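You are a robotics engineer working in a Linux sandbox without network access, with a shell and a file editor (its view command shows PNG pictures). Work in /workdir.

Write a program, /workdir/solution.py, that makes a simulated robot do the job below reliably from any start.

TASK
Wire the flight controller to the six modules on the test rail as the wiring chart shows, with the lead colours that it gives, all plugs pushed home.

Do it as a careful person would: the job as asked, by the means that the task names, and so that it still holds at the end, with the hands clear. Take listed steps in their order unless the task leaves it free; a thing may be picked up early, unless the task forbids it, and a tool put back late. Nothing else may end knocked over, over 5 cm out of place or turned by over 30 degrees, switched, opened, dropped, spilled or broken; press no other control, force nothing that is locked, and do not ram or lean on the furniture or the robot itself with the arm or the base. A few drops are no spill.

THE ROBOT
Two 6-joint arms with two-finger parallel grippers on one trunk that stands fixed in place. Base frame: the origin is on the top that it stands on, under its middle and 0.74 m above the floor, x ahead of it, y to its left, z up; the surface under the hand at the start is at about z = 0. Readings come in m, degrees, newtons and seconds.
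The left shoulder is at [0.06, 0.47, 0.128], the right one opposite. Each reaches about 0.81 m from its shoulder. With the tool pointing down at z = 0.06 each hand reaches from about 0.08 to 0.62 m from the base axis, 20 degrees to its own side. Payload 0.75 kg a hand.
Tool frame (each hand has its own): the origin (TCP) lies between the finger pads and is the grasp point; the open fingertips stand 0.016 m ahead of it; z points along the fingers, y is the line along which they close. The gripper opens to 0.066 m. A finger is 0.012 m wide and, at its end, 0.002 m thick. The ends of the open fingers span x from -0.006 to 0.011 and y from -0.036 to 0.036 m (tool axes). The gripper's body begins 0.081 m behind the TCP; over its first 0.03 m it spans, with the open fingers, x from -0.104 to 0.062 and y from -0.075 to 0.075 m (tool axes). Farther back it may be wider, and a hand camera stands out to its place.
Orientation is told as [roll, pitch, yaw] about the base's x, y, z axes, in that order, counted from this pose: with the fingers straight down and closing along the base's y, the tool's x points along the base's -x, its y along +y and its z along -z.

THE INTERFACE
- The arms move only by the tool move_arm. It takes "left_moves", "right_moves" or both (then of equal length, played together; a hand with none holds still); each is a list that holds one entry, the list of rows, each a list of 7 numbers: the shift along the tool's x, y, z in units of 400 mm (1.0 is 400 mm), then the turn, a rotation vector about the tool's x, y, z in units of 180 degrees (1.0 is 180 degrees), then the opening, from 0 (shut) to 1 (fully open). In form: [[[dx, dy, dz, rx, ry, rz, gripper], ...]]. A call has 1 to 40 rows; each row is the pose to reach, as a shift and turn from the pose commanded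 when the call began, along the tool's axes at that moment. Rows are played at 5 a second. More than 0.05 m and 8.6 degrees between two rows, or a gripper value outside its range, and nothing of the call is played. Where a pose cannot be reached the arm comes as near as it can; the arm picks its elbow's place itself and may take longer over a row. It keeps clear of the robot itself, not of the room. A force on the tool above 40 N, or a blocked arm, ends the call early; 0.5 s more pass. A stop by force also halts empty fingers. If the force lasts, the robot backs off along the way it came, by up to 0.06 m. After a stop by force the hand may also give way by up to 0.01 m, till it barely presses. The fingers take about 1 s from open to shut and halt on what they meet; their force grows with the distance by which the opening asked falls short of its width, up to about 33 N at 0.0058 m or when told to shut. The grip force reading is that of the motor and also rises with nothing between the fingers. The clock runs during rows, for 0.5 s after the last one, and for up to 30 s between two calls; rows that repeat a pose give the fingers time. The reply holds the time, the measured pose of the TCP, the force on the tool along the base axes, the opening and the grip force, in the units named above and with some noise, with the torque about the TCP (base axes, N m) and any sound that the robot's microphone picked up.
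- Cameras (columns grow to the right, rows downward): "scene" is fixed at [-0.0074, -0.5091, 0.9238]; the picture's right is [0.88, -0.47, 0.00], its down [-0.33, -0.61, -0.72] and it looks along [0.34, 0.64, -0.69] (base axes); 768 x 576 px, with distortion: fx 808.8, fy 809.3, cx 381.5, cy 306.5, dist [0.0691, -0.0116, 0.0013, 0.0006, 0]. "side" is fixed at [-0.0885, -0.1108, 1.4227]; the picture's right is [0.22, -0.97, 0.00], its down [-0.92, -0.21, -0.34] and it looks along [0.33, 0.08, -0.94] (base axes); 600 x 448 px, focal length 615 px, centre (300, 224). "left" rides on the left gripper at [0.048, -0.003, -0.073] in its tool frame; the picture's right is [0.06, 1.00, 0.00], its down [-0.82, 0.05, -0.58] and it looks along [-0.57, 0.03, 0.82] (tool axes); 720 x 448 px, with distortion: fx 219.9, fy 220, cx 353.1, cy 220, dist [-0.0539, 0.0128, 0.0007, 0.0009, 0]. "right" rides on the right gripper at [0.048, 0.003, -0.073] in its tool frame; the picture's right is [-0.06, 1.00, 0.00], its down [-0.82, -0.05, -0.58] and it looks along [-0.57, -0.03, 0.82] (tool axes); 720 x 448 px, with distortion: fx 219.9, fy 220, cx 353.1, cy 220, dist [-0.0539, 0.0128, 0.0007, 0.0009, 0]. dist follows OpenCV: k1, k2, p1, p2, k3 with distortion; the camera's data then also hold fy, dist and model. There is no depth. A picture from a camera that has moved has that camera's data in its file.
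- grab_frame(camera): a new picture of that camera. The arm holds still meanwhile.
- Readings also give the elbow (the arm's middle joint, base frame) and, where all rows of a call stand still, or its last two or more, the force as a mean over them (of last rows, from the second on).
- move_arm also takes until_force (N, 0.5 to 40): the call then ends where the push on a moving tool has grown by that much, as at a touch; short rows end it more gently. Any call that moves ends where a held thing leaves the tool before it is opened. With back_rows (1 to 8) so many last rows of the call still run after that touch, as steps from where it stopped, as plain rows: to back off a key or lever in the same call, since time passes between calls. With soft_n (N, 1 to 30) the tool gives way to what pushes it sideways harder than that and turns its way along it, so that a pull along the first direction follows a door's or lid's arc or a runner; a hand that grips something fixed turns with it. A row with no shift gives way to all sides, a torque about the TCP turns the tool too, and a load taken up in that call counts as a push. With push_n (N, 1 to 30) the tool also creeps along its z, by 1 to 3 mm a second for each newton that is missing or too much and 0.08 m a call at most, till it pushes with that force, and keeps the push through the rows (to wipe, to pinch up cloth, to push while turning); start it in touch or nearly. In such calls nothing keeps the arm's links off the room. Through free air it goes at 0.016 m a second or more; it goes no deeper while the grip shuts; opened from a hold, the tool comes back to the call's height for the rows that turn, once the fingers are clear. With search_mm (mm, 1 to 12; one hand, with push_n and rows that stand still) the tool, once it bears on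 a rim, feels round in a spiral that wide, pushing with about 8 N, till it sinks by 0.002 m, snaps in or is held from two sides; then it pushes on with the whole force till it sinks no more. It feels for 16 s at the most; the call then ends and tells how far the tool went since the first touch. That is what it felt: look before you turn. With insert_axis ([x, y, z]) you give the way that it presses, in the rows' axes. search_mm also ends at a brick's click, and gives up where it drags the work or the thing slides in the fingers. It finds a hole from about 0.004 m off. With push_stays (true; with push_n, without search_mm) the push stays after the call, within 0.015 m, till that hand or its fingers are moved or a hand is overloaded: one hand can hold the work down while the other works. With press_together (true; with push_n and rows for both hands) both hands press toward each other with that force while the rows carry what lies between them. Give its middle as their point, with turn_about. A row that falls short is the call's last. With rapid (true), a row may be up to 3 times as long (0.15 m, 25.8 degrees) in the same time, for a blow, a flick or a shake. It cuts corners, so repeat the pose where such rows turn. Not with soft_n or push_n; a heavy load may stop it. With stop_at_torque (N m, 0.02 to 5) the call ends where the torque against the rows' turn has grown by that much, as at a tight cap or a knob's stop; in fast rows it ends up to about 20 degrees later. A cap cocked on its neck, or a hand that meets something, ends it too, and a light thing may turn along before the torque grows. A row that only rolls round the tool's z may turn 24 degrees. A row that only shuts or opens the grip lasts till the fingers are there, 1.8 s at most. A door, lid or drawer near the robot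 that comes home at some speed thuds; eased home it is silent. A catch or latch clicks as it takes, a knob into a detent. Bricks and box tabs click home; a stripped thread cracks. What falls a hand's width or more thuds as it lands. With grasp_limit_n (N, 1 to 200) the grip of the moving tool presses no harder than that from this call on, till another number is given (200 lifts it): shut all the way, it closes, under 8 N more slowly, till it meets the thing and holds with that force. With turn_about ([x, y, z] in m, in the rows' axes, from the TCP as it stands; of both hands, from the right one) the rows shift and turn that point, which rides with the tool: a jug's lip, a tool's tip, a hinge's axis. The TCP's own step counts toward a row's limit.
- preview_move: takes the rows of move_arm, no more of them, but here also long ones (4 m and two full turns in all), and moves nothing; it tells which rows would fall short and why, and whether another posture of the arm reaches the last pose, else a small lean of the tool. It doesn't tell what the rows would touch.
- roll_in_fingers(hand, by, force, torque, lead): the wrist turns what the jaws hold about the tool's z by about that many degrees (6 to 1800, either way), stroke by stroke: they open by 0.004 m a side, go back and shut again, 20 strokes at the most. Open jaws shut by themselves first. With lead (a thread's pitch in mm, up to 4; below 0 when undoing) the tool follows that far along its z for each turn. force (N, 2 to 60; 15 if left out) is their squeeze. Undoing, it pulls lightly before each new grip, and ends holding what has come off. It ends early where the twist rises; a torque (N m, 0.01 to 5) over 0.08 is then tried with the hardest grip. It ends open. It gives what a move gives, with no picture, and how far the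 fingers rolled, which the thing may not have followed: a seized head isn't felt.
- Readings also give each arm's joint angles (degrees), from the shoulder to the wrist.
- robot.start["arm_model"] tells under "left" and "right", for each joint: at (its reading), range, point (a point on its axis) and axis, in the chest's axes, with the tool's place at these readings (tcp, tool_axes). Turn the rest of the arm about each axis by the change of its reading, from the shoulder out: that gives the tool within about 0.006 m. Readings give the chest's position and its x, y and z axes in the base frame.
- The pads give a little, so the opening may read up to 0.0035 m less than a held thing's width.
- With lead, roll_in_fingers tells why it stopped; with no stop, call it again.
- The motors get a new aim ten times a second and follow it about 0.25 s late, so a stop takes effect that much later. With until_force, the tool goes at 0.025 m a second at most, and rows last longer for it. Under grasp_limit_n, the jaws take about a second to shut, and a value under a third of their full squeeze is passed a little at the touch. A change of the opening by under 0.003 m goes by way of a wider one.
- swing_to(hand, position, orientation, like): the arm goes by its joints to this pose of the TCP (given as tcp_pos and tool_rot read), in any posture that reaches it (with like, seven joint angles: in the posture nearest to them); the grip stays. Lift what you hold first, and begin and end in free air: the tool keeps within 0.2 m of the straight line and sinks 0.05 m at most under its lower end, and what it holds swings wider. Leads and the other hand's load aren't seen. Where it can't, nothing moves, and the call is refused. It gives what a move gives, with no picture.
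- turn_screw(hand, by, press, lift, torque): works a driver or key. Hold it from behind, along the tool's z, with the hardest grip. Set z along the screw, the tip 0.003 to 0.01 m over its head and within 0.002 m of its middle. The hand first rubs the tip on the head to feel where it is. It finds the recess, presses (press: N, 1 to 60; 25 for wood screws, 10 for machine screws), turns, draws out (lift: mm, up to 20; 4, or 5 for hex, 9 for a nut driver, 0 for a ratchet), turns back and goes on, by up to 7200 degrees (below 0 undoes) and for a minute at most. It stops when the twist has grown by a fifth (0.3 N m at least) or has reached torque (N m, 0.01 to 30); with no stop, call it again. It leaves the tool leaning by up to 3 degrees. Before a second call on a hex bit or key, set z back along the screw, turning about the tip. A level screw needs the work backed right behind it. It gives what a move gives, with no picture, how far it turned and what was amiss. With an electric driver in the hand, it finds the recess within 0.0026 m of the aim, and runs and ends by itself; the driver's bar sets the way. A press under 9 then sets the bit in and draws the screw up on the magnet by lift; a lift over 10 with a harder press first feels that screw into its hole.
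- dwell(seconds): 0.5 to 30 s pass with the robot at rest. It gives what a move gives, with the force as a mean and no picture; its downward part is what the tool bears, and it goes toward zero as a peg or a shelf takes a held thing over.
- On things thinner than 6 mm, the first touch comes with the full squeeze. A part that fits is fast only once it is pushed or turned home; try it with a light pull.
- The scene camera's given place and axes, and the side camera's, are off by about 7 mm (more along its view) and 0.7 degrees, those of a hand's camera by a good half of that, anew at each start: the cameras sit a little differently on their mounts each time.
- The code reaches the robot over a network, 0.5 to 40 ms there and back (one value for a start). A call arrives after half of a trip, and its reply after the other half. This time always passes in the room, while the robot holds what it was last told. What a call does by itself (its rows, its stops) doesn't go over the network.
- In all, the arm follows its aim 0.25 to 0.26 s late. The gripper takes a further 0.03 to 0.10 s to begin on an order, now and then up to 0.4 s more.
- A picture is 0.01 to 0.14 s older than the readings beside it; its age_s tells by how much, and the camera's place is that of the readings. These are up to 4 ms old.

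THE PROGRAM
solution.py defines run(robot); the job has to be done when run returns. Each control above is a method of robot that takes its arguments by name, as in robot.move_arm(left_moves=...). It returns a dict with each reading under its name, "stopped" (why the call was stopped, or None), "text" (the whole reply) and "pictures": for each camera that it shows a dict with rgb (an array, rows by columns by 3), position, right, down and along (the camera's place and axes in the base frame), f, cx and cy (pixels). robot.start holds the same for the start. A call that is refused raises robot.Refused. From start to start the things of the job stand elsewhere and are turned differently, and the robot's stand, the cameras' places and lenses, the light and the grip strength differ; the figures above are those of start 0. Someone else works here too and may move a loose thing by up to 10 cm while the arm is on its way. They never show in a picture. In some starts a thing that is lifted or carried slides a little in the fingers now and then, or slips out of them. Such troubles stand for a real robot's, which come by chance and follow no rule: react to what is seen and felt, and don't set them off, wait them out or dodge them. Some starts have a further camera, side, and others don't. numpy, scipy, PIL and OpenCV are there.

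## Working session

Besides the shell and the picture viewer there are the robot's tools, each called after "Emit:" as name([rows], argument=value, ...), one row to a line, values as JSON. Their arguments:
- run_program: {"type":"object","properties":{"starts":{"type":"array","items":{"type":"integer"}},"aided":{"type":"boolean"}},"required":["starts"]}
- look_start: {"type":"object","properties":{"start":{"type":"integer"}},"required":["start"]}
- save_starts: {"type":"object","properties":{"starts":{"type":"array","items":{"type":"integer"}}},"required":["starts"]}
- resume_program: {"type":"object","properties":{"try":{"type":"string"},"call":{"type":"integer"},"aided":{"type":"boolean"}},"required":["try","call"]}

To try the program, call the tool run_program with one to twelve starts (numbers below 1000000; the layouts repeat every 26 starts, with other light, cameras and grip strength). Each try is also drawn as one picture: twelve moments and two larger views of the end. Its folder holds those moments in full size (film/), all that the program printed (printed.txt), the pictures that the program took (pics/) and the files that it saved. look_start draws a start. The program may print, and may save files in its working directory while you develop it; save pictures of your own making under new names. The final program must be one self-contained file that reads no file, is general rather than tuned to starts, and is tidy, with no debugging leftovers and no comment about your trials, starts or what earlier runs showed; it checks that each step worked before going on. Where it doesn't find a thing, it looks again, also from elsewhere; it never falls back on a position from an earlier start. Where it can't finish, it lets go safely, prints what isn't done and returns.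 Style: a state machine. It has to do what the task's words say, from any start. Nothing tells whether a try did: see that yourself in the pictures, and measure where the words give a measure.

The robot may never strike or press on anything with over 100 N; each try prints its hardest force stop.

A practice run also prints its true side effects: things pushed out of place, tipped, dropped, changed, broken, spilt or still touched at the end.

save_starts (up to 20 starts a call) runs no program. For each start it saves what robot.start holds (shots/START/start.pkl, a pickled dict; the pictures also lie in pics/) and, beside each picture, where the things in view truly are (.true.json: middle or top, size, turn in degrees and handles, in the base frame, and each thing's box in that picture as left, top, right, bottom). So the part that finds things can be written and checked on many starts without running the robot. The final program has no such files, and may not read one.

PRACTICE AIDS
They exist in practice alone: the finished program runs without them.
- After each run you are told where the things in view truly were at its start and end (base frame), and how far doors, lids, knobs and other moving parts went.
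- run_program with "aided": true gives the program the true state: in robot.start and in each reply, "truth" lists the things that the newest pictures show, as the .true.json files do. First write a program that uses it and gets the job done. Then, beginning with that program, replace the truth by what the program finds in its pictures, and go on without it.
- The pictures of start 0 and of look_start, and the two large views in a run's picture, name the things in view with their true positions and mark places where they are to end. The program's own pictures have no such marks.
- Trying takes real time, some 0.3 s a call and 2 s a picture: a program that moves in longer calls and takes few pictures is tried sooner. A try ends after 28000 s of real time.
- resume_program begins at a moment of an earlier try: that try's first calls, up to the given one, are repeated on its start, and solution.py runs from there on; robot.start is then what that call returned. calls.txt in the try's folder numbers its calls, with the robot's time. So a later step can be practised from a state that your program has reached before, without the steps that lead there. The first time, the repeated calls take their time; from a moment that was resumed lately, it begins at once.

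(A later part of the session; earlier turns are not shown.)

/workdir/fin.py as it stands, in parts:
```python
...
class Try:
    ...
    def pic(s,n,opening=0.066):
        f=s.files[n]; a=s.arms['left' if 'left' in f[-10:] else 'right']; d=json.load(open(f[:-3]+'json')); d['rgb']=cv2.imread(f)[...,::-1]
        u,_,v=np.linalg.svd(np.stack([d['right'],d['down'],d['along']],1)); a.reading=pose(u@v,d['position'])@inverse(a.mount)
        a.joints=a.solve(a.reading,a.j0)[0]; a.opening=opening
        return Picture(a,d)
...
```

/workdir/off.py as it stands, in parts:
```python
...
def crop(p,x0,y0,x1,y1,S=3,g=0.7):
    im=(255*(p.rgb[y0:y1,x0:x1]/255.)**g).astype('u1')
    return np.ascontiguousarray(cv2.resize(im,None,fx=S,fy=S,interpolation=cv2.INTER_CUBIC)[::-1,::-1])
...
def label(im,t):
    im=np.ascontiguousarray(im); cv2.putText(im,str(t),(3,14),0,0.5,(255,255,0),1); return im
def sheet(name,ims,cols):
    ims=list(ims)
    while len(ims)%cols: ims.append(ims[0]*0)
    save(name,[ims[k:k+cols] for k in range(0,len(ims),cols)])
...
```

```bash
cd /workdir && cat tmp/t_260.py; cat fin.py; cat off.py; cat src/60_plugs.py; ls runs/038_start260 | head; ls runs/038_start260/pics | sed -n 1,5p; sed -n 730,765p runs/038_start260/calls.txt | cut -c1-250
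```

```text
from fin import *
T=Try(38,260); sc=T.scans(); print(len(sc))
for k,x in enumerate(sc):
    i=T.nums.index(x[-1]); nxt=[n for n in T.nums[i+1:] if k==len(sc)-1 or n<sc[k+1][0]]
    print(x[0],[f"{n}{T.files[n].split('_')[-1][0]}" for n in nxt[:6]],end='; ')
pick=sc[::2][:20]
sheet('a',[label(top([T.pic(n) for n in x],x0=0.08,x1=-0.43,y0=0.35,y1=-0.35,s=0.0021),f'{x[0]}') for x in pick],4)
"""replay a final-build try from its pics/ folder"""
from off import *
import json
_S=fake(0)
def mount(arm):
    d=_S.start['pictures'][arm.name]; return inverse(arm.reading0)@Picture(arm,d).read_pose
class Try:
    def __init__(s,run,st):
        s.dir=rundir(run,st); s.files={int(os.path.basename(f).split('_')[0]):f for f in glob.glob(s.dir+'/pics/*.png') if not os.path.basename(f).startswith('000')}
        s.nums=sorted(s.files); s.calls=[(int(l.split()[0]),float(l.split()[1])) for l in open(s.dir+'/calls.txt') if 'grab_frame' in l]
        s.arms={n:Arm(_S,n) for n in ('left','right')}
        for a in s.arms.values(): a.reading0=a.reading; a.mount=mount(a); a.j0=a.joints
        c=f'/workdir/tmp/fin_{run}_{st}.pkl'
        if os.path.exists(c):
            for n,v in pickle.load(open(c,'rb')).items(): s.arms[n].__dict__.update(v)
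            return
        for n,k in (('left',0),('right',None)):
            a=s.arms[n]; mine=[x for x in s.nums if n in s.files[x][-10:]]
            first=len(FIRST_VIEWS[n]); a.survey=[s.pic(x) for x in mine[:first]]; assert calibrate(a)
            if n=='left': set_frame(a,inverse(max((spot_controller(p) for p in a.survey[-3:]),key=lambda f:f[0])[1]))
            else: set_frame(a,s.arms['left'].frame)
            a.survey+=[s.pic(x) for x in mine[first:first+len(NEAR_VIEWS[n])]]; assert calibrate(a) and fit_rail(a); learn_colours(a); a.survey=[]
        pickle.dump({n:{k:getattr(a,k) for k in ('errors','frame','white','mat')} for n,a in s.arms.items()},open(c,'wb'))
    def time(s,n): return s.calls[s.nums.index(n)]
    def pic(s,n,opening=0.066):
        f=s.files[n]; a=s.arms['left' if 'left' in f[-10:] else 'right']; d=json.load(open(f[:-3]+'json')); d['rgb']=cv2.imread(f)[...,::-1]
        u,_,v=np.linalg.svd(np.stack([d['right'],d['down'],d['along']],1)); a.reading=pose(u@v,d['position'])@inverse(a.mount)
        a.joints=a.solve(a.reading,a.j0)[0]; a.opening=opening
        return Picture(a,d)
    def scans(s):
        out=[]
        for i,n in enumerate(s.nums):
            d=json.load(open(s.files[n][:-3]+'json'))
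            if 'left' in s.files[n][-10:] and i>25:
                t=s.pic(n).tool
                if np.linalg.norm(t[:3,3]-OVERVIEWS[0][:3])<0.02 and abs(t[:3,2]@view_pose(OVERVIEWS[0])[:3,2])>0.995: out.append(s.nums[i:i+5])
        return out
if __name__=='__main__':
    T=Try(int(sys.argv[1]),int(sys.argv[2])); sc=T.scans(); print(len(T.nums),len(T.calls),[x[0] for x in sc])
    if len(sys.argv)>3: sc=[x for x in sc if int(sys.argv[3].split('-')[0])<=x[0]<=int(sys.argv[3].split('-')[1])]
    S=0.0019 if len(sc)>6 else 0.0012
    sheet('a',[label(top([T.pic(n) for n in x],x0=0.08,x1=-0.43,y0=0.35,y1=-0.35,s=S),f'{x[0]} {T.time(x[0])}') for x in sc[:24]],4 if len(sc)>6 else 2 if len(sc)<5 else 3)
import os; os.environ['OFFLINE']='1'
from sol import *
import types, glob, sys, re
def fake(st):
    return types.SimpleNamespace(start=pickle.load(open(f'/workdir/shots/{st}/start.pkl','rb')))
def from_log(arm,l):
    arm.reading=pose(l['R'],l['p']); arm.joints=arm.solve(arm.reading,np.radians(l['q'])[arm.used])[0]; arm.opening=l['op']
    return Picture(arm,l['pic'])
_A={}
def load(path):
    """a traced picture, with the calibration that it had"""
    d=pickle.load(open(path,'rb')); import copy
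    if d['arm'] not in _A: _A[d['arm']]=Arm(fake(0),d['arm'])
    arm=copy.copy(_A[d['arm']]); arm.errors=d['errors']; arm.frame=d['frame']; arm.white=d['white']; arm.mat=d['mat']
    p=Picture.__new__(Picture); p.__dict__.update(d); p.shadow=0.0; p.arm=arm; p.rgb=cv2.imdecode(d['rgb'],1); p.refresh()
    return p
COL=dict(red=(255,0,0),orange=(255,130,0),yellow=(255,255,0),green=(0,255,0),blue=(0,80,255),purple=(170,0,255),white=(255,255,255),black=(0,255,255))
def classes(p):
    L=shades(p); return np.clip(sum(L[k][...,None]*np.array(COL[k]) for k in L),0,255).astype('u1')
def cal_arm(st):
    log=pickle.load(open(f'runs/005_start{st}/log.pkl','rb')); L=Arm(fake(st),'left'); c=pickle.load(open(f'tmp/cal{st}.pkl','rb')); L.errors,L.frame=c[:2]
    L.survey=[from_log(L,l) for l in log if l['arm']=='left']; learn_colours(L); return L,log
def save(name,rows):
    cv2.imwrite(f'/workdir/tmp/{name}.png',np.vstack([np.hstack(r) for r in rows])[...,::-1])
def draw(p,plug,im,col=(255,255,0),S=1,o=(0,0)):
    for sh in outlines(p,plug):
        if sh.part!='stub': cv2.polylines(im,[np.round(((sh.pixels-o+0.5)*S-0.5)*16).astype('i4')],True,col,1,cv2.LINE_AA,4)
def zoom(p,plug,S=4,w=64,h=64,cl=False,more=(),edges=None):
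    c=p.project(plug[:3,3]); o=np.round(c-[w/2,h/2]).astype(int)
    src=classes(p) if cl else (255*(p.rgb/255.)**0.7).astype('u1')
    im=cv2.resize(cv2.getRectSubPix(src,(w,h),(o[0]+(w-1)/2,o[1]+(h-1)/2)),None,fx=S,fy=S,interpolation=cv2.INTER_CUBIC)
    draw(p,plug,im,(255,0,255),S,o)
    if edges:
        for e,wt in zip(*plug_edges(p,edges,plug,2)[2:]):
            if wt>0.1: cv2.circle(im,tuple(np.round(((e-o+0.5)*S-0.5)*16).astype(int).tolist()),16,(0,int(255*wt),0),-1,cv2.LINE_AA,4)
    for m in more: draw(p,m,im,(0,255,255),S,o)
    return np.ascontiguousarray(im[::-1,::-1])
def show(T): return f"{(T[:3,3]*1000).round(1)} {Rotation.from_matrix(T[:3,:3]).as_euler('xyz',degrees=True).round(1)}"
def crop(p,x0,y0,x1,y1,S=3,g=0.7):
    im=(255*(p.rgb[y0:y1,x0:x1]/255.)**g).astype('u1')
    return np.ascontiguousarray(cv2.resize(im,None,fx=S,fy=S,interpolation=cv2.INTER_CUBIC)[::-1,::-1])
def pks(run): return sorted(glob.glob(f'/workdir/runs/{run:03d}_*/pk/*.pkl'))
def rundir(run,st=None): return glob.glob(f'/workdir/runs/{run:03d}_start{"*" if st is None else st}')[0]
def pk(run,st,n): return load(f'{rundir(run,st)}/pk/{n:04d}.pkl')
def states(run,st):
    return [(l.split()[1],int(l.split()[3]),float(l.split()[5])) for l in open(rundir(run,st)+'/log.txt') if l.startswith('==')]
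def pics_after(run,st,call,n):
    fs=[f for f in sorted(glob.glob(rundir(run,st)+'/pk/*.pkl')) if int(f[-8:-4])>call][:n]
    return [load(f) for f in fs]
def top(pics,x0=0.05,x1=-0.25,y0=0.31,y1=-0.31,s=0.0013,z=0.005):
    pts=grid((x0,y0,z),(0,-s,0),(-s,0,0),int((y0-y1)/s),int((x0-x1)/s)); best=np.zeros(pts.shape[:2]); im=np.zeros(pts.shape,'u1')
    for p in pics:
        d=pts-p.pose[:3,3]; q=(p.sample(p.clear,pts)>0.99)*p.pose[2,3]/np.linalg.norm(d,axis=2)**2
        m=q>best; im[m]=p.sample(p.rgb,pts)[m]; best[m]=q[m]
    return (255*(im/255.)**0.8).astype('u1')
def label(im,t):
    im=np.ascontiguousarray(im); cv2.putText(im,str(t),(3,14),0,0.5,(255,255,0),1); return im
def sheet(name,ims,cols):
    ims=list(ims)
    while len(ims)%cols: ims.append(ims[0]*0)
    save(name,[ims[k:k+cols] for k in range(0,len(ims),cols)])
WIRING=dict(white=(0,9),yellow=(1,7),red=(2,11),green=(3,8),blue=(4,6),orange=(5,10))
def draw_leads(im,leads,x0=0.05,y0=0.33,s=0.0012):
    im=np.ascontiguousarray(im)
    px=lambda p: np.round((np.array([x0,y0])-np.asarray(p)[...,:2])[...,::-1]/s*16).astype('i4')
    for L in leads:
        for q in L.course: cv2.circle(im,px(q).tolist(),12,(0,0,0),-1,cv2.LINE_AA,4)
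        for e in L.ends: cv2.polylines(im,[px(apply(e,[(-.01,-.007,0),(.01,-.007,0),(.02,0,0),(.01,.007,0),(-.01,.007,0)]))],True,(255,0,255),1,cv2.LINE_AA,4)
    return im


# --------------------------------------------------------------------------- plugs

def block(start, end, width, height, bevel):
    """Corners of a bevelled block that lies along x."""
    signs = np.array(list(itertools.product((-1, 1), repeat=3)))
    half = np.array([end - start, width, height]) / 2
    return np.concatenate([signs * (half - bevel * (1 - axis)) for axis in np.eye(3)]) + [(start + end) / 2, 0, 0]


def cone(start, end, first, last):
    angles = np.arange(10) * np.pi / 5
    return np.array([(x, r * np.cos(a), r * np.sin(a)) for x, r in ((start, first), (end, last)) for a in angles])


PARTS = {"shell": block(0.009, TIP, 0.0102, 0.0053, 0.0004), "body": block(-0.010, 0.010, 0.014, 0.010, 0.0009),
         "boot": cone(-0.010, -TIP, 0.0029, 0.002), "stub": cone(-TIP, -0.024, 0.00175, 0.00175)}


class Outline:
    """The outline of one part of a plug in a picture."""

    def __init__(self, picture, plug, part):
        points = PARTS[part]
        pixels = picture.project(apply(plug, points))
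        order = cv2.convexHull(pixels.astype(np.float32), returnPoints=False)[:, 0]
        self.part, self.points, self.pixels = part, points[order], pixels[order]
        along = np.roll(self.pixels, -1, 0) - self.pixels
        self.lengths = np.maximum(np.linalg.norm(along, axis=1), 1e-9)
        self.outward = along[:, ::-1] * [1, -1] / self.lengths[:, None]

    def depth(self, pixels):
        """How far pixels lie within it."""
        return ((self.pixels * self.outward).sum(1) - pixels @ self.outward.T).min(-1)

    def marks(self, spacing):
        """Points of the plug, spread evenly along the outline, with the way out at each."""
        ends = np.cumsum(self.lengths)
        way = np.arange(spacing / 2, ends[-1], spacing)
        side = np.searchsorted(ends, way)
        share = ((ends[side] - way) / self.lengths[side])[:, None]
        return self.points[side] * share + np.roll(self.points, -1, 0)[side] * (1 - share), self.outward[side]


def outlines(picture, plug):
    """The outlines of a plug's parts, the farthest part first. A shell that is in the rail has none."""
    eye = apply(inverse(plug), picture.pose[:3, 3])[0]
    order = sorted(PARTS, key=lambda part: -max(PARTS[part][:, 0].min() - eye, eye - PARTS[part][:, 0].max()))
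    sunk = on_rail(apply(plug, (TIP - 0.003, 0, 0)))
    return [Outline(picture, plug, part) for part in order if not (sunk and part == "shell")]


def shade_of(part, colour):
    return {"shell": "white", "boot": "black"}.get(part, colour)


def plug_edges(picture, colour, plug, reach):
    """Where the plug's outline truly shows, within reach pixels: points, ways out, pixels found, weights."""
    shapes, found = outlines(picture, plug), []
    steps = np.arange(-reach - 2, reach + 2.1, 0.5)
    for rank, shape in enumerate(shapes):
        points, outward = shape.marks(max(1.5, shape.lengths.sum() / 60))
        pixels = picture.project(apply(plug, points))
        keep = np.ones(len(points), bool)
        if shape.part == "stub":
            keep = points[:, 0] > PARTS["stub"][:, 0].max() - 1e-5
        for other_rank, other in enumerate(shapes):
            alike = shade_of(other.part, colour) == shade_of(shape.part, colour)
            if other_rank > rank or (alike and other is not shape):
                keep &= other.depth(pixels + outward) < 0
        if not keep.any():
            continue
        points, outward = points[keep], outward[keep]
        lines = pixels[keep][:, None] + steps[:, None] * outward[:, None]
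        shade = read_at(shades(picture)[shade_of(shape.part, colour)], lines)
        rgb = cv2.GaussianBlur(read_at(picture.rgb, lines).astype(np.float32), (5, 1), 1.0)
        slope = np.linalg.norm(rgb[:, 5:-3] - rgb[:, 3:-5], axis=2)
        drop = np.clip(shade[:, 1:-7] - shade[:, 7:-1], 0, 1)
        score = drop * slope / (1 + (steps[4:-4] / reach) ** 2)
        rows, best = np.arange(len(score)), np.clip(score.argmax(1), 1, score.shape[1] - 2)
        for _ in range(2):
            best = np.clip(best + slope[rows[:, None], best[:, None] + [-1, 0, 1]].argmax(1) - 1, 1, score.shape[1] - 2)
        offset = steps[4 + best] + 0.5 * np.array([vertex(*slope[k, b - 1:b + 2]) for k, b in enumerate(best)])
        edge = pixels[keep] + offset[:, None] * outward
        weight = (ramp(drop[rows, best], 0.2, 0.7) * ramp(slope[rows, best], 4, 25)
                  * (read_at(picture.clear_inside, edge) > 0.99) * (0.5 if shape.part == "boot" else 1))
        found.append((points, outward, edge, weight))
    return [np.concatenate(column) for column in zip(*found)] if found else None


def agreement(picture, colour, plug):
    """Up to 1: whether body, shell and boot show where they should, and the paint ends there. None if out of sight."""
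    shapes, layers = outlines(picture, plug), shades(picture)
    pixels = np.concatenate([shape.pixels for shape in shapes])
    low, high = pixels.min(0), pixels.max(0)
    size = np.linalg.norm(high - low)
    margin = 0.15 * size
    pixels = np.stack(np.meshgrid(*np.linspace(low - margin, high + margin, 44).T), -1).reshape(-1, 2)
    clear = read_at(picture.clear_inside, pixels) > 0.99
    depths = np.array([shape.depth(pixels) for shape in shapes])
    shown, weights = [], []
    for rank, shape in enumerate(shapes):
        inside = (depths[rank] > 0.01 * size) & (depths[rank + 1:] < -0.01 * size).all(0)
        if shape.part == "body":
            body = depths[rank]
            if (inside & clear).sum() < 0.6 * max(inside.sum(), 1):
                return None
        if shape.part != "stub" and (inside & clear).sum() >= 3:
            shown.append(read_at(layers[shade_of(shape.part, colour)], pixels[inside & clear]).mean())
            weights.append({"body": 0.55, "shell": 0.3, "boot": 0.15}[shape.part])
    rim = clear & (body > -0.09 * size) & (depths.max(0) < -0.02 * size - 0.5)
    spill = read_at(layers[colour], pixels[rim]).mean() if rim.any() else 0
    return float(np.average(shown, weights=weights) - 0.7 * spill) if shown else None


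def fit_plug(pictures, colour, start, spread, reaches=(0.004, 0.002, 0.001, 0.001)):
    """The pose near start that explains the pictures best, and its agreement with them.

    spread tells how far it may be off along and about the plug's own axes."""
    step, spread = np.zeros(6), np.asarray(spread)

    def plug(values):
        return start @ nudged(np.eye(4), values * spread)

    for reach in reaches:
        views = []
        for picture in pictures:
            scale = picture.focal[0] / np.linalg.norm((picture.pose - plug(step))[:3, 3])
            pixels = max(2, round(reach * scale))
            edges = picture.shows(plug(step)[:3, 3]) and plug_edges(picture, colour, plug(step), pixels)
            if edges:
                views.append((picture, 0.25 * pixels, *edges))
        if not views:
            return start, 0.0
        tolerance = np.concatenate([np.full(len(view[2]), view[1]) for view in views])
        weight = np.concatenate([view[5] for view in views])

        def misses(values):
            trial = plug(values)
            return np.concatenate([((picture.project(apply(trial, points)) - edge) * outward).sum(1)
                                   for picture, _, points, outward, edge, _ in views])

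        miss = misses(step)
        slopes = np.stack([misses(step + d) - miss for d in 1e-3 * np.eye(6)], 1) / 1e-3
        change = np.zeros(6)
        for slack in (3, 1.5, 1, 1):
            trust = weight / (1 + ((miss + slopes @ change) / (slack * tolerance)) ** 2) / (2 * tolerance) ** 2
            change = -np.linalg.solve((slopes.T * trust) @ slopes + np.eye(6), (slopes.T * trust) @ miss + step)
        step = step + change
    scores = [agreement(view[0], colour, plug(step)) for view in views]
    return plug(step), float(np.mean([score for score in scores if score is not None] or [0]))


def heading_of(plug):
    return bearing(plug[:2, 0])


def upright(plug):
    """A plug is the same either way up: its pose with z upward."""
    return plug if plug[2, 2] >= 0 else plug @ pose(euler(180, 0, 0))


def roll_of(plug):
    return np.degrees(np.arctan2(upright(plug)[2, 1], upright(plug)[2, 2]))


def boot_of(plug):
    return apply(plug, (-TIP, 0, 0))


def in_socket(plug):
    tip = apply(plug, (TIP, 0, 0))
    return tip[0] > -0.001 and abs(tip[2] - SOCKET_Z) < 0.004 and np.abs(tip[1] - SOCKET_Y).min() < 0.004


def seated(socket, gap=0.0):
    """The pose of a plug that is home in a socket, or so far short of that."""
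    return pose(place=(-BODY_HALF[0] - gap, SOCKET_Y[socket], SOCKET_Z))
calls.txt
film
film.png
pics
printed.txt
solution.py
000_left.json
000_left.png
000_right.json
000_right.png
000_scene.json
730 924.5 s grab_frame
731 928.5 s move_arm
732 928.5 s grab_frame
733 929.9 s move_arm
734 930.0 s grab_frame
735 931.2 s move_arm
736 932.1 s move_arm
737 933.1 s move_arm
738 933.8 s move_arm
739 935.5 s move_arm
740 937.1 s move_arm
741 938.2 s move_arm
742 939.3 s move_arm
743 941.8 s move_arm
744 941.9 s grab_frame
745 944.0 s move_arm
746 944.0 s grab_frame
747 945.4 s move_arm
748 945.4 s grab_frame
749 946.8 s move_arm
750 946.8 s grab_frame
751 948.4 s move_arm
752 948.4 s grab_frame
753 952.0 s move_arm
754 952.1 s grab_frame
755 953.3 s move_arm
756 954.4 s move_arm
757 955.4 s move_arm
758 956.1 s move_arm
759 958.5 s move_arm
760 960.6 s move_arm
761 962.8 s move_arm
762 965.7 s move_arm
763 967.4 s move_arm
764 968.8 s move_arm
765 969.7 s move_arm
```

```bash
cd /workdir && cat > tmp/t_260b.py <<'E'
from fin import *
T=Try(38,260)
ims=[]
for n in (738,763,787,833,882,958,1033,1214,1285):
    p=T.pic(n,0.03)
    im=crop(p,280,170,430,320,3)
    ims.append(label(im,n))
sheet('a',ims,3)
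E
./py tmp/t_260b.py; cat src/00_head.py src/75_grasps.py
```

```text
"""Wire the flight controller to the six modules on the test rail, as the wiring chart shows."""
import functools
import itertools
from collections import Counter, namedtuple

import cv2
import numpy as np
from scipy.optimize import least_squares, linear_sum_assignment
from scipy.sparse import coo_matrix
from scipy.sparse.csgraph import connected_components
from scipy.spatial.distance import cdist
from scipy.spatial.transform import Rotation

# The robot (m, s, radians).
FINGERS_DOWN = np.diag([-1.0, 1.0, -1.0])
FULL_OPENING = 0.066
ROW_TIME, ROW_TURN, MOST_LAG = 0.2, np.radians(7), 0.06
EASY_STRETCH, MOST_STRETCH, FOOT_RANGE, HAND_RANGE = 0.92, 0.965, 0.21, 0.585
TRUNK_RADIUS, FOOT_RADIUS = 0.045, 0.075
FINGER_END = np.array([0.003, 0.0, 0.016])          # middle of the fingers' ends, tool axes
FINGER_OUTLINE = np.array([[-0.010, -0.0002, -0.058], [-0.0025, -0.0002, 0.0163], [0.0085, -0.0002, 0.0165],
                           [0.0085, 0.002, 0.0165], [0.017, 0.028, -0.030], [0.019, 0.07, -0.040]])
JOINT_LEAD = np.radians([[-0.2, -0.9, -0.45, -0.15, -0.3, -0.2], [0.2, 0.2, 0.45, 0.35, 0.2, 0.2]])
LEAD_RANGE = np.radians([0.7, 2.0, 2.4, 1.0, 1.2, 0.7])
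ERROR_SPREAD = np.array([1e-5] + [0.035] * 5 + [0.007] * 3 + [0.004] * 2 + [0.008])

# The rail, in its own frame: x = 0 is its face, y = 0 the controller's middle, z = 0 the bench.
PORT_Y = 0.029 * (2.5 - np.arange(6))
MODULE_Y = np.array([0.245, 0.190, 0.135, -0.135, -0.190, -0.245])
SOCKET_Y = np.r_[PORT_Y, MODULE_Y]
SOCKET_Z = 0.021
SOCKET_RIM, SOCKET_MOUTH = np.array([0.0128, 0.0074]), np.array([0.0110, 0.0056])

# A plug, in its own frame: x toward its tip from the middle of its body, y along its width.
BODY_HALF, TIP = np.array([0.010, 0.007, 0.005]), 0.017
CABLE_RADIUS, CABLE_LENGTH, CABLE_STEP, CABLE_STEPS = 0.00175, 0.34, 0.005, 68
PLAN_STEP, PLAN_Z = 0.001, 0.004

# Paints as they look in white light, and how far (degrees) their hue may stray.
PAINTS = {"red": ((180, 35, 35), 11), "orange": ((235, 115, 38), 11), "yellow": ((205, 168, 25), 13),
          "green": ((50, 140, 68), 22), "blue": ((48, 100, 200), 20), "purple": ((78, 44, 150), 18)}
CONTROLLER_PAINT = (40, 95, 72)
LEADS = ("white", "yellow", "orange", "red", "green", "blue")
LYING_SPREAD = (0.01, 0.01, 0.0005, 0.05, 0.05, 0.4)
LOOSE_SPREAD = (0.005, 0.005, 0.003, 0.3, 0.2, 0.2)
SEATED_SPREAD = (0.004, 0.001, 0.0007, 0.02, 0.03, 0.03)
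HELD_SPREAD = (0.003, 0.0004, 0.003, 0.015, 0.2, 0.015)
RAIL_DEPTH, RAIL_END = 0.048, 0.285
BENCH_DEPTH, BENCH_END = 0.43, 0.325
RAIL_BOXES = [((-0.007, -RAIL_END, -0.01), (RAIL_DEPTH + 0.007, RAIL_END, 0.007)),
              ((0.0, -0.267, 0.0), (RAIL_DEPTH, 0.267, 0.046)),
              ((0.008, -0.262, 0.0), (RAIL_DEPTH, 0.262, 0.058)),
              ((0.018, 0.115, 0.0), (RAIL_DEPTH, 0.155, 0.085)), ((0.018, -0.155, 0.0), (RAIL_DEPTH, -0.115, 0.085))]

# Handling.
TILTS = (0, 10, 20, 30)
LEAST_LEAN, MOST_LEAN = 5, 45                       # beyond these a pushing hand would meet the rail, or the cables
PLUG_OPENING, CABLE_OPENING, PINCH_Z = 0.024, 0.016, -0.0003
CABLE_SQUEEZE, FULL_SQUEEZE = 12, 200
MOST_HOISTS, MOST_SETBACKS, MOST_STEPS = 4, 10, 100
MAP_CORNER, MAP_STEP, MAP_SHAPE = np.array([0.14, 0.48]), 0.004, (170, 240)


# --------------------------------------------------------------------------- where a hand fits

CHART_BOX = (pose(euler(0, 30, 0), (0.07, 0, 0)), (0, -0.21, 0), (0.03, 0.235, 0.32))


def hand_points(opening):
    """Points on the fingers, the camera and the gripper's body, in tool axes."""
    points = [(x, side * (opening / 2 + y), FINGER_END[2] - up)
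              for up in (0, 0.005, 0.01, 0.017, 0.025, 0.035, 0.045, 0.056) for side in (1, -1)
              for x in np.linspace(-0.0025 - 0.1 * up, 0.0085 + 0.18 * up, 3) for y in np.linspace(0, 0.002 + 0.57 * up, 3)]
    points += itertools.product((0.035, 0.05, 0.065), (-0.02, 0, 0.02), (-0.062,))
    points += itertools.product((-0.02, 0.02), (-0.075, -0.04, 0.04, 0.075), (-0.05,))
    points += itertools.product((-0.104, -0.06), (-0.035, 0, 0.035), (-0.081, -0.11))
    return np.array(points)


def gap_to(points, frame, low, high):
    """The least distance from some points to a box; below 0 if one lies within it."""
    local = apply(inverse(frame), points)
    beyond = np.maximum(np.subtract(low, local), local - high)
    return float(np.min(np.linalg.norm(np.maximum(beyond, 0), axis=1) + np.minimum(beyond.max(1), 0)))


def has_room(arms, hand, opening, plugs=()):
    """Whether the hand, there and on its way down, stays off the rail, the chart, the robot and these plugs.

    The cable of a plug in a socket is off the bench for some way: a finger on it would draw the plug."""
    points = apply(hand, hand_points(opening))
    points = np.concatenate([points + [0, 0, up] for up in (0, 0.008, 0.016, 0.024)])
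    gaps = [gap_to(points, np.eye(4), *box) for box in RAIL_BOXES] + [gap_to(points, *CHART_BOX)]
    gaps += [gap_to(points, plug, (-0.06 if in_socket(plug) else -TIP, -0.007, -0.005), (0.012, 0.007, 0.005)) for plug in plugs]
    gaps += [distances(points, place[None]).min() - radius for place, radius in posts(arms)]
    return min(gaps) > 0


def posts(arms):
    """The robot's trunk and the feet of its arms, as places on the bench with their radii."""
    return [(arms[0].frame[:2, 3], TRUNK_RADIUS)] + [(arm.shoulder[:2], FOOT_RADIUS) for arm in arms]


def fingers_at(place, tilt, yaw):
    """The hand's pose with the middle of its fingers' ends at a place."""
    return hand_pose(place, tilt, yaw) @ pose(place=-FINGER_END)


def grasp_on(plug, tilt, floor=0.0013):
    """The hand's pose with its fingers on both sides of a plug's body, their ends at least so far over the bench."""
    place = apply(plug, (-0.002, 0, 0))
    place[2] = max(place[2] - 0.002, floor + 0.0052 * np.sin(np.radians(abs(tilt))))
    return fingers_at(place, tilt, heading_of(plug))


def lean_of(hand):
    """How far (degrees) the fingers lean toward the rail."""
    return np.degrees(np.arctan2(hand[0, 2], -hand[2, 2]))


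def cable_beside(picture, plug):
    """Whether a cable lies where the fingers would close on a plug."""
    sides = np.concatenate([grid((-0.0085, side * 0.0095, 0), (0.001, 0, 0), (0, side * 0.001, 0), 14, 7) for side in (1, -1)])
    points = apply(pose(euler(0, 0, heading_of(plug)), (*plug[:2, 3], CABLE_RADIUS)), sides)
    paint = np.max([picture.sample(shades(picture)[colour] * picture.clear, points) for colour in LEADS], 0)
    trace("note", "beside", (paint > 0.5).sum())  #dev
    return (paint > 0.5).sum() > 3


def cable_over(picture, colour, plug):
    """Whether a cable of another colour lies on a plug."""
    top = apply(plug, grid((-0.015, -0.005, BODY_HALF[2]), (0.001, 0, 0), (0, 0.001, 0), 24, 11))
    top = top[np.abs(apply(inverse(plug), top)[..., 1]) < np.interp(apply(inverse(plug), top)[..., 0], (-0.010, -0.009), (0.0012, 0.006))]
    paint = np.max([picture.sample(shades(picture)[other], top) for other in LEADS if other != colour], 0)
    trace("note", "over", (paint > 0.6).mean().round(2))  #dev
    return (paint > 0.6).mean() > 0.08


def cable_aside(picture, colour, place, yaw):
    """How far a cable lies to the left of a place, across a direction. None if it isn't there."""
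    across = np.arange(-0.024, 0.0241, 0.0005)
    points = apply(pose(euler(0, 0, yaw), (*place, CABLE_RADIUS)), grid((-0.003, across[0], 0), (0, 0.0005, 0), (0.001, 0, 0), len(across), 7))
    paint = np.convolve(picture.sample(shades(picture)[colour], points).mean(0), np.ones(5) / 5, "same")
    best = (paint - 25 * np.abs(across)).argmax()
    trace("note", "aside", across[best].round(4), paint[best].round(2))  #dev
    return across[best] if paint[best] > 0.25 else None
```

View /workdir/tmp/a.png

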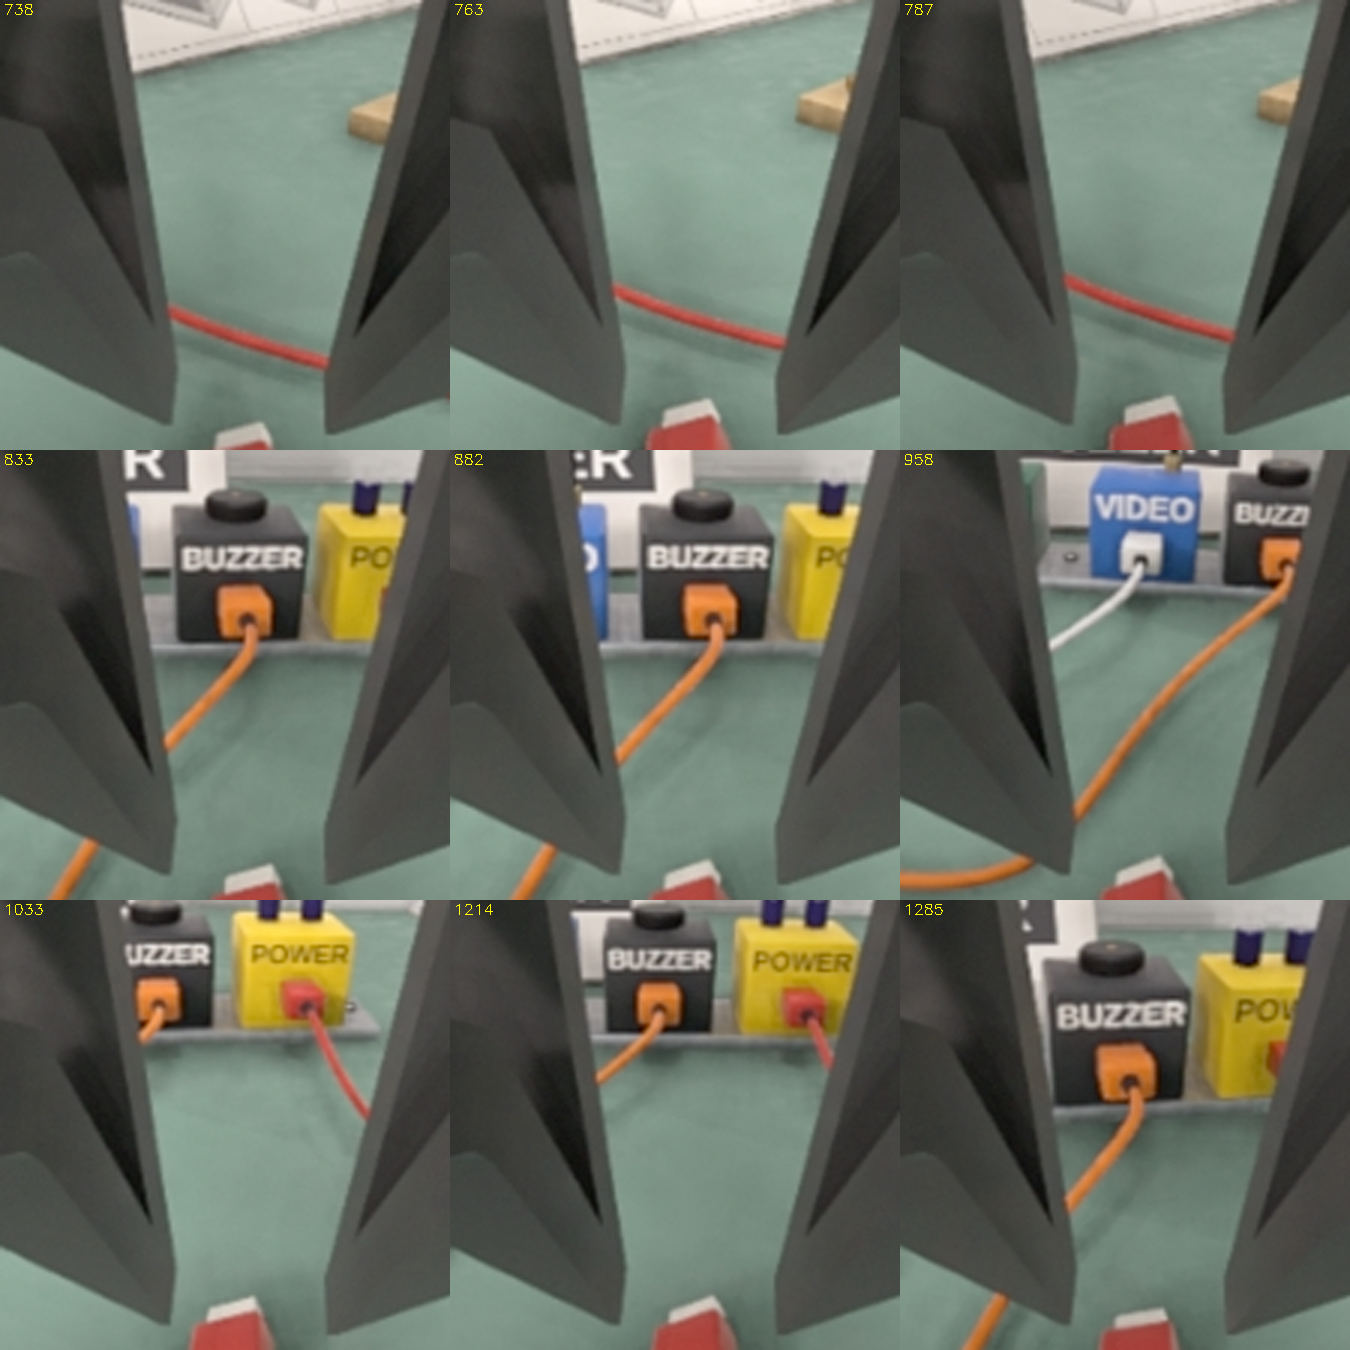

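```bash
cd /workdir && cat > tmp/t_260b.py <<'E'
from fin import *
T=Try(38,260)
ims=[]
for n in (738,763,787,833,858,882,933,958,1033,1214,1237,1285):
    p=T.pic(n,0.024)
    im=crop(p,306,100,386,195,4)
    ims.append(label(im,n))
sheet('a',ims,4)
E
./py tmp/t_260b.py
```

```text
(no output)
```

View /workdir/tmp/a.png

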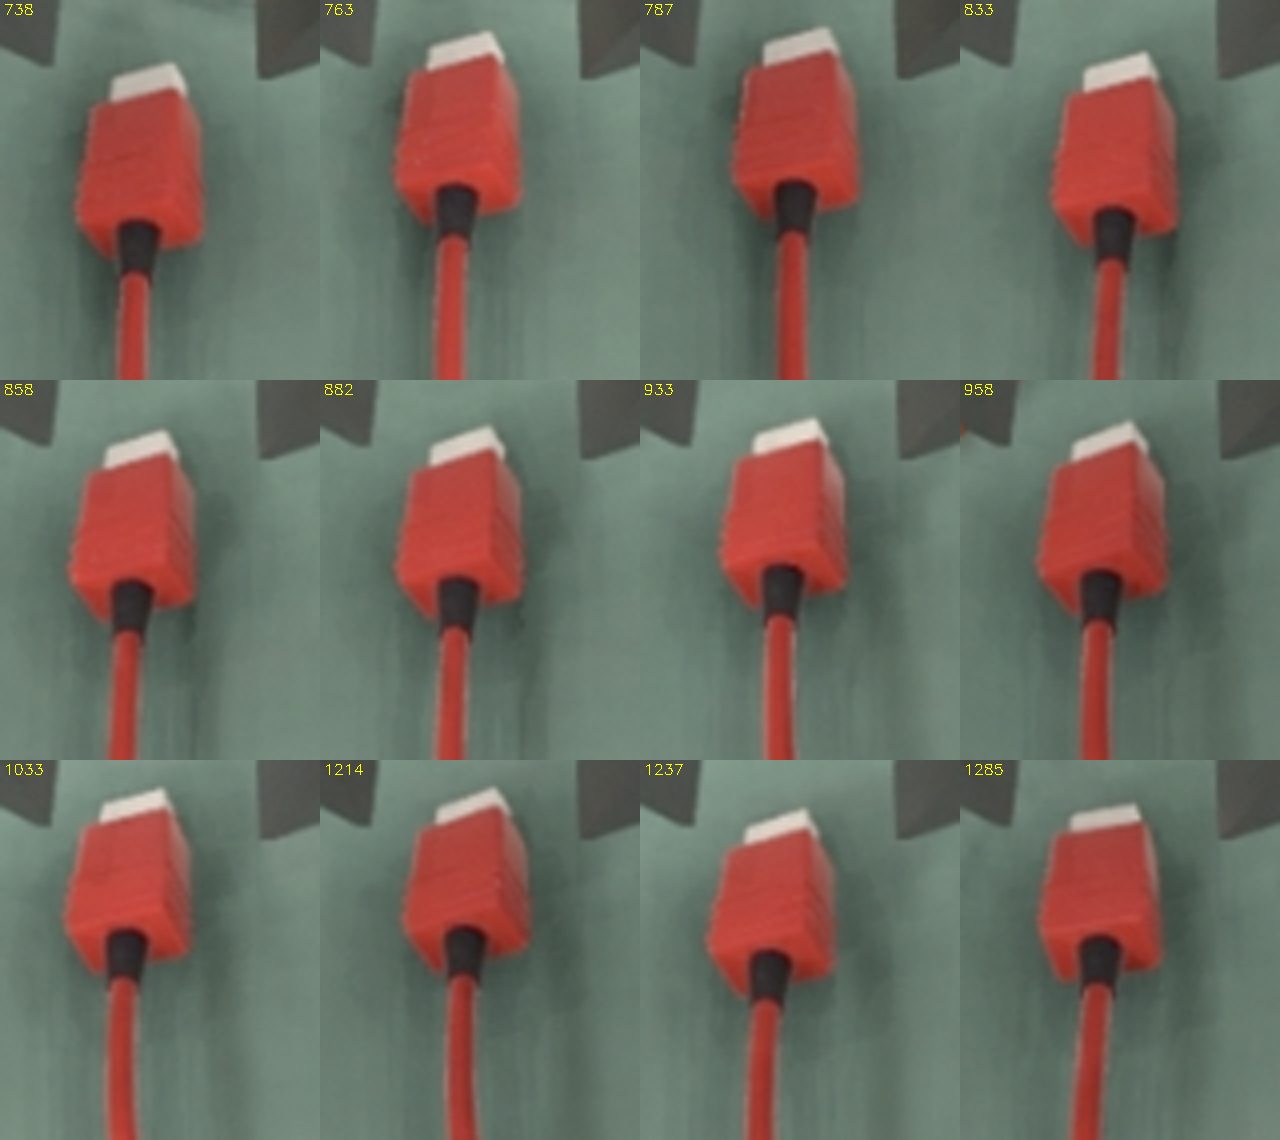

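```bash
cd /workdir && grep -c "squarely" runs/0[23]*/printed.txt | grep -v ":0"; echo; cat runs/03[2-8]*/printed.txt | sed 's/^[a-z]* lead: //' | sort | uniq -c | sort -rn; cat src/10_geometry.py; cat src/30_arm.py
```

```text
runs/023_start104/printed.txt:2
runs/038_start260/printed.txt:13

     40 All six leads are wired.
     13 the fingers didn't get its plug squarely
     10 the fingers didn't get its cable alone
      9 the fingers didn't get down beside its plug
      9 its plug didn't go in
      8 a plug is no longer home
      3 its cable slipped or caught while it was lifted
      2 its cable isn't where it was
      1 its plug lies on its side or under a cable
      1 Not wired: the white, yellow, red, green, blue lead(s).
      1 Not wired: the orange lead(s).


# --------------------------------------------------------------------------- geometry

def pose(rotation=np.eye(3), place=(0, 0, 0)):
    matrix = np.eye(4)
    matrix[:3, :3], matrix[:3, 3] = rotation, place
    return matrix


def turn(vector):
    return cv2.Rodrigues(np.asarray(vector, float))[0]


def turn_vector(rotation):
    return Rotation.from_matrix(rotation).as_rotvec()


def euler(roll, pitch, yaw):
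    return Rotation.from_euler("xyz", [roll, pitch, yaw], degrees=True).as_matrix()


def inverse(matrix):
    return pose(matrix[:3, :3].T, -matrix[:3, :3].T @ matrix[:3, 3])


def apply(matrix, points):
    return np.asarray(points) @ matrix[:3, :3].T + matrix[:3, 3]


def shifted(matrix, shift):
    return pose(place=shift) @ matrix


def difference(goal, present):
    """Shift and turn from one pose to another, along the fixed axes."""
    return np.r_[goal[:3, 3] - present[:3, 3], turn_vector(goal[:3, :3] @ present[:3, :3].T)]


def nudged(matrix, step):
    return pose(turn(step[3:]) @ matrix[:3, :3], matrix[:3, 3] + step[:3])


def hand_pose(place, tilt=0.0, yaw=0.0):
    """The fingers point down, leaning forward by tilt, turned about the vertical by yaw (degrees)."""
    return pose(euler(0, -tilt, yaw) @ FINGERS_DOWN, place)


def wrapped(degrees):
    return (degrees + 180.0) % 360.0 - 180.0


def bearing(vectors):
    """The direction of vectors on the bench, in degrees."""
    return np.degrees(np.arctan2(vectors[..., 1], vectors[..., 0]))


def towards(degrees):
    return np.stack([np.cos(np.radians(degrees)), np.sin(np.radians(degrees))], -1)


def vertex(before, at, after):
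    """Where the parabola through three samples has its top, from the middle one."""
    bend = before - 2 * at + after
    return float(np.clip(0.5 * (before - after) / bend, -1, 1)) if bend < 0 else 0.0


# --------------------------------------------------------------------------- the arm

class Arm:
    """One arm. Poses are true ones, in the rail's frame once that is known; 'reading' and 'aim' are the motors'."""

    def __init__(self, robot, name):
        self.robot, self.name = robot, name
        model = robot.start["arm_model"][name]
        chest = np.array(robot.start["chest position"])
        self.used = [j for j, axis in enumerate(model["axis"]) if np.any(axis)]
        self.axes = np.array(model["axis"])[self.used]
        self.axes /= np.linalg.norm(self.axes, axis=1)[:, None]
        self.points = np.array(model["point"])[self.used] + chest
        self.zero = np.radians(model["at"])[self.used]
        self.limits = np.radians(model["range"])[self.used]
        u, _, v = np.linalg.svd(np.array(model["tool_axes"]).T)
        self.tool_at_zero = pose(u @ v, np.array(model["tcp"]) + chest)
        self.wrist = apply(inverse(self.tool_at_zero), self.points[4])
        self.length = np.linalg.norm(self.points[[2, 4]] - self.points[[1, 2]], axis=1).sum()
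        self.errors, self.heard = np.zeros(12), ""
        self.frame = np.eye(4)
        self.read(robot.start)
        self.aim, self.aim_known, self.grip = self.reading, False, min(1.0, self.opening / FULL_OPENING)
        self.lead, self.way = JOINT_LEAD.copy(), np.zeros(6, int)
        self.survey, self.room, self.white, self.mat = [], None, None, None

    # -- kinematics

    def chain(self, joints):
        """The tool's pose and its Jacobian."""
        link, lines = np.eye(4), []
        for axis, point, angle in zip(self.axes, self.points, joints - self.zero):
            lines.append((link[:3, :3] @ axis, apply(link, point)))
            rotation = turn(axis * angle)
            link = link @ pose(rotation, point - rotation @ point)
        tool = link @ self.tool_at_zero
        axes, points = np.array(lines).transpose(1, 0, 2)
        return tool, np.c_[np.cross(axes, tool[:3, 3] - points), axes].T

    def bend(self, joints, offsets):
        """What offsets of the joints do to the hand."""
        return self.chain(joints + offsets)[0] @ inverse(self.chain(joints)[0])

    def solve(self, goal, joints):
        """Joint angles for a pose, and how far (m) they fall short of it."""
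        weight = np.array([1, 1, 1, 0.2, 0.2, 0.2])
        for _ in range(40):
            tool, jacobian = self.chain(joints)
            miss, jacobian = weight * difference(goal, tool), weight[:, None] * jacobian
            if np.linalg.norm(miss) < 1e-6:
                break
            step = np.linalg.solve(jacobian.T @ jacobian + 1e-5 * np.eye(6), jacobian.T @ miss)
            joints = np.clip(joints + step / max(1, np.abs(step).max() / 0.3), *self.limits.T)
        return joints, np.linalg.norm(miss)

    def joints_for(self, goal, start=None):
        """The joint readings at which the hand truly has this pose, and how far they fall short."""
        goal, start = inverse(self.frame) @ goal, (self.joints if start is None else start) + self.errors[:6]
        joints, short = self.solve(goal, start)
        if joints[5] in self.limits[5]:             # the wrist has to roll the other way round
            joints, short = min((joints, short), self.solve(goal, joints * [1, 1, 1, 1, 1, -1]), key=lambda way: way[1])
        return joints - self.errors[:6], short

    def stretch(self, goal):
        """The share of its length that the arm needs for a pose."""
        return np.linalg.norm(apply(goal, self.wrist) - self.shoulder) / self.length

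    def cramped(self, goal):
        """Whether a low pose brings the gripper too near to the arm's own foot or to the trunk."""
        from_foot, from_trunk = (np.linalg.norm(goal[:2, 3] - place[:2]) for place in (self.shoulder, self.frame[:, 3]))
        return goal[2, 3] < 0.12 and (from_foot < 0.185 + 0.08 * np.linalg.norm(goal[:2, 2]) or from_trunk < 0.12)

    def reaches(self, *goals):
        """Whether the hand can go through these poses, one after the other, without unwinding its wrist between them."""
        joints = None
        for goal in goals:
            if self.stretch(goal) > MOST_STRETCH or self.cramped(goal):
                return False
            before, (joints, short) = joints, self.joints_for(goal, joints)
            if short > 1e-4 or np.minimum(joints - self.limits[:, 0], self.limits[:, 1] - joints).min() < np.radians(3):
                return False
            if before is not None and abs(joints[5] - before[5]) > np.pi:
                return False
        return True

    def leaned(self, goal):
        """A pose in free air, its fingers leaned outward as far as the arm's length asks."""
        axis = np.cross(goal[:3, 3] - self.shoulder, (0, 0, 1))
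        trials = [pose(turn(axis / np.linalg.norm(axis) * angle) @ goal[:3, :3], goal[:3, 3]) for angle in np.radians(range(0, 41, 5))]
        return next((trial for trial in trials if self.stretch(trial) < EASY_STRETCH), trials[-1])

    @property
    def shoulder(self):
        return apply(self.frame, self.points[1])

    @property
    def tool(self):
        return self.frame @ self.bend(self.joints, self.errors[:6]) @ self.reading

    # -- talking to the robot

    def read(self, reply):
        name = self.name
        self.reading = pose(euler(*reply[name + "_tool_rot"]) @ FINGERS_DOWN, reply[name + "_tcp_pos"])
        self.angles = list(reply[name + "_joint angles"])
        self.joints = self.solve(self.reading, np.radians(self.angles)[self.used])[0]
        self.opening, self.squeeze = reply[name + "_opening"], reply[name + "_grip_force"]
        self.force = np.array(reply[name + "_contact_force"])
        self.stopped, self.text = reply["stopped"], reply["text"]
        self.heard += "".join(line for line in self.text.splitlines() if line.startswith("heard"))

    def look(self):
        return Picture(self, self.robot.grab_frame(camera=self.name)["pictures"][self.name])

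    def has_heard(self, sound):
        """Whether this sound came since it was last asked for."""
        heard, self.heard = sound in self.heard, self.heard.replace(sound, "")
        return heard

    def renew_aim(self):
        """At the start, and after a stop or a push, the robot holds an aim that it doesn't tell: give it a new one."""
        self.aim, self.aim_known = self.reading, False
        angles = Rotation.from_matrix(self.aim[:3, :3] @ FINGERS_DOWN).as_euler("xyz", degrees=True)
        try:
            self.read(self.robot.swing_to(hand=self.name, position=self.aim[:3, 3].tolist(), orientation=angles.tolist(), like=self.angles))
        except self.robot.Refused:
            trace("note", "REFUSED swing", __import__("sys").exc_info()[1])  #dev
            return
        trace("move", self, 0, {"swing": 1})  #dev
        self.aim_known = not self.stopped

    def play(self, aims, grip=None, speed=0.2, rest=0, **options):
        """Lead the motors' aim through these poses. False if the call was stopped or fell short."""
        self.grip = self.grip if grip is None else grip
        path, last = [], self.aim
        for aim in aims:
            step = difference(aim, last)
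            count = max(np.linalg.norm(step[:3]) / (speed * ROW_TIME), np.linalg.norm(step[3:]) / ROW_TURN, 1)
            count = int(np.ceil(count - 1e-6))
            path += [nudged(last, step * (k + 1) / count) for k in range(count)]
            last = aim
        path += path[-1:] * rest
        for first in range(0, len(path), 40):
            part = [inverse(self.aim) @ aim for aim in path[first:first + 40]]
            rows = [np.r_[row[:3, 3] / 0.4, turn_vector(row[:3, :3]) / np.pi, self.grip].tolist() for row in part]
            self.read(self.robot.move_arm(**{self.name + "_moves": [rows]}, **options))
            self.aim = path[first + len(rows) - 1]
            trace("move", self, len(rows), options)  #dev
            short = "out of reach" in self.text or np.linalg.norm((self.aim - self.reading)[:3, 3]) > MOST_LAG
            if self.stopped or short or "push_n" in options:
                self.renew_aim()
                return False
        return True

    # -- moving against the joints' friction

    def note_leads(self, before, learning):
        """Each joint trails its aim by a lead that depends on the way it moves; keep those up to date."""
        lead, went = self.solve(self.aim, self.joints)[0] - self.joints, self.joints - before
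        trace("lead", self, lead, went)  #dev
        for j in np.flatnonzero(np.abs(went) > np.radians(0.04)):
            self.way[j] = way = int(went[j] > 0)
            if learning[j]:
                change = 0.7 * (lead[j] - self.lead[way, j])
                self.lead[:, j] += np.where(np.arange(2) == way, change, 0.5 * change)
        self.lead = np.clip(self.lead, JOINT_LEAD - LEAD_RANGE, JOINT_LEAD + LEAD_RANGE)

    def move(self, *goals, **options):
        """Go through true poses; the hand ends some millimetres off."""
        if not self.aim_known:
            self.renew_aim()
        aims, joints = [], self.joints
        for goal in goals:
            before, joints = joints, self.joints_for(goal, joints)[0]
            way = np.clip((joints - before) / np.radians(0.5), -1, 1)
            aim = self.chain(joints + self.lead.mean(0) + 0.4 * way * (self.lead[1] - self.lead[0]))[0]
            if abs(joints[5] - before[5]) > np.radians(120):
                aims.append(pose(self.chain((before + joints) / 2)[0][:3, :3], (aim + [self.aim, *aims][-1])[:3, 3] / 2))
            aims.append(aim)
        if not self.play(aims, **options):
            return False
        self.note_leads(before, np.abs(joints - before) > np.radians(1.5))
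        return True

    def creep(self, goal, slack=0.0008, free=True, **options):
        """One short step to a true pose, through free air or not. A joint turns back only if it is off by more than the slack."""
        before, wanted = self.joints, self.joints_for(goal)[0]
        lever = np.maximum(np.linalg.norm(self.chain(before)[1][:3], axis=0), 0.06)
        way, every = (wanted > before).astype(int), np.arange(6)
        moving = np.abs(wanted - before) * lever > np.where(way == self.way, 0.00015, slack)
        aimed = np.where(moving, wanted + self.lead[way, every], self.solve(self.aim, before)[0])
        if not self.play([self.chain(aimed)[0]], **{"speed": 0.025, **options}):
            return False
        moving &= free
        stuck = moving & (np.abs(self.joints - before) < np.radians(0.04))
        self.lead[way, every] += stuck * (2 * way - 1) * np.minimum(np.abs(wanted - before), 0.1 * (self.lead[1] - self.lead[0]))
        self.note_leads(before, moving)
        return True

    def miss(self, goal):
        return difference(goal, self.tool)

    def settle(self, goal, within=0.001, tries=4, **options):
        """Creep till the hand is that near to a true pose."""
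        for _ in range(tries):
            if np.linalg.norm(self.miss(goal)[:3]) < within or not self.creep(goal, **options):
                break
        return np.linalg.norm(self.miss(goal)[:3]) < within

    def ease(self):
        """Stay, but stop pressing on what the hand touches."""
        return self.play([self.chain(self.joints + self.lead.mean(0))[0]])

    def fingers(self, opening, rest=2, squeeze=FULL_SQUEEZE):
        return self.play([self.aim], grip=opening / FULL_OPENING, rest=rest, grasp_limit_n=squeeze)
```

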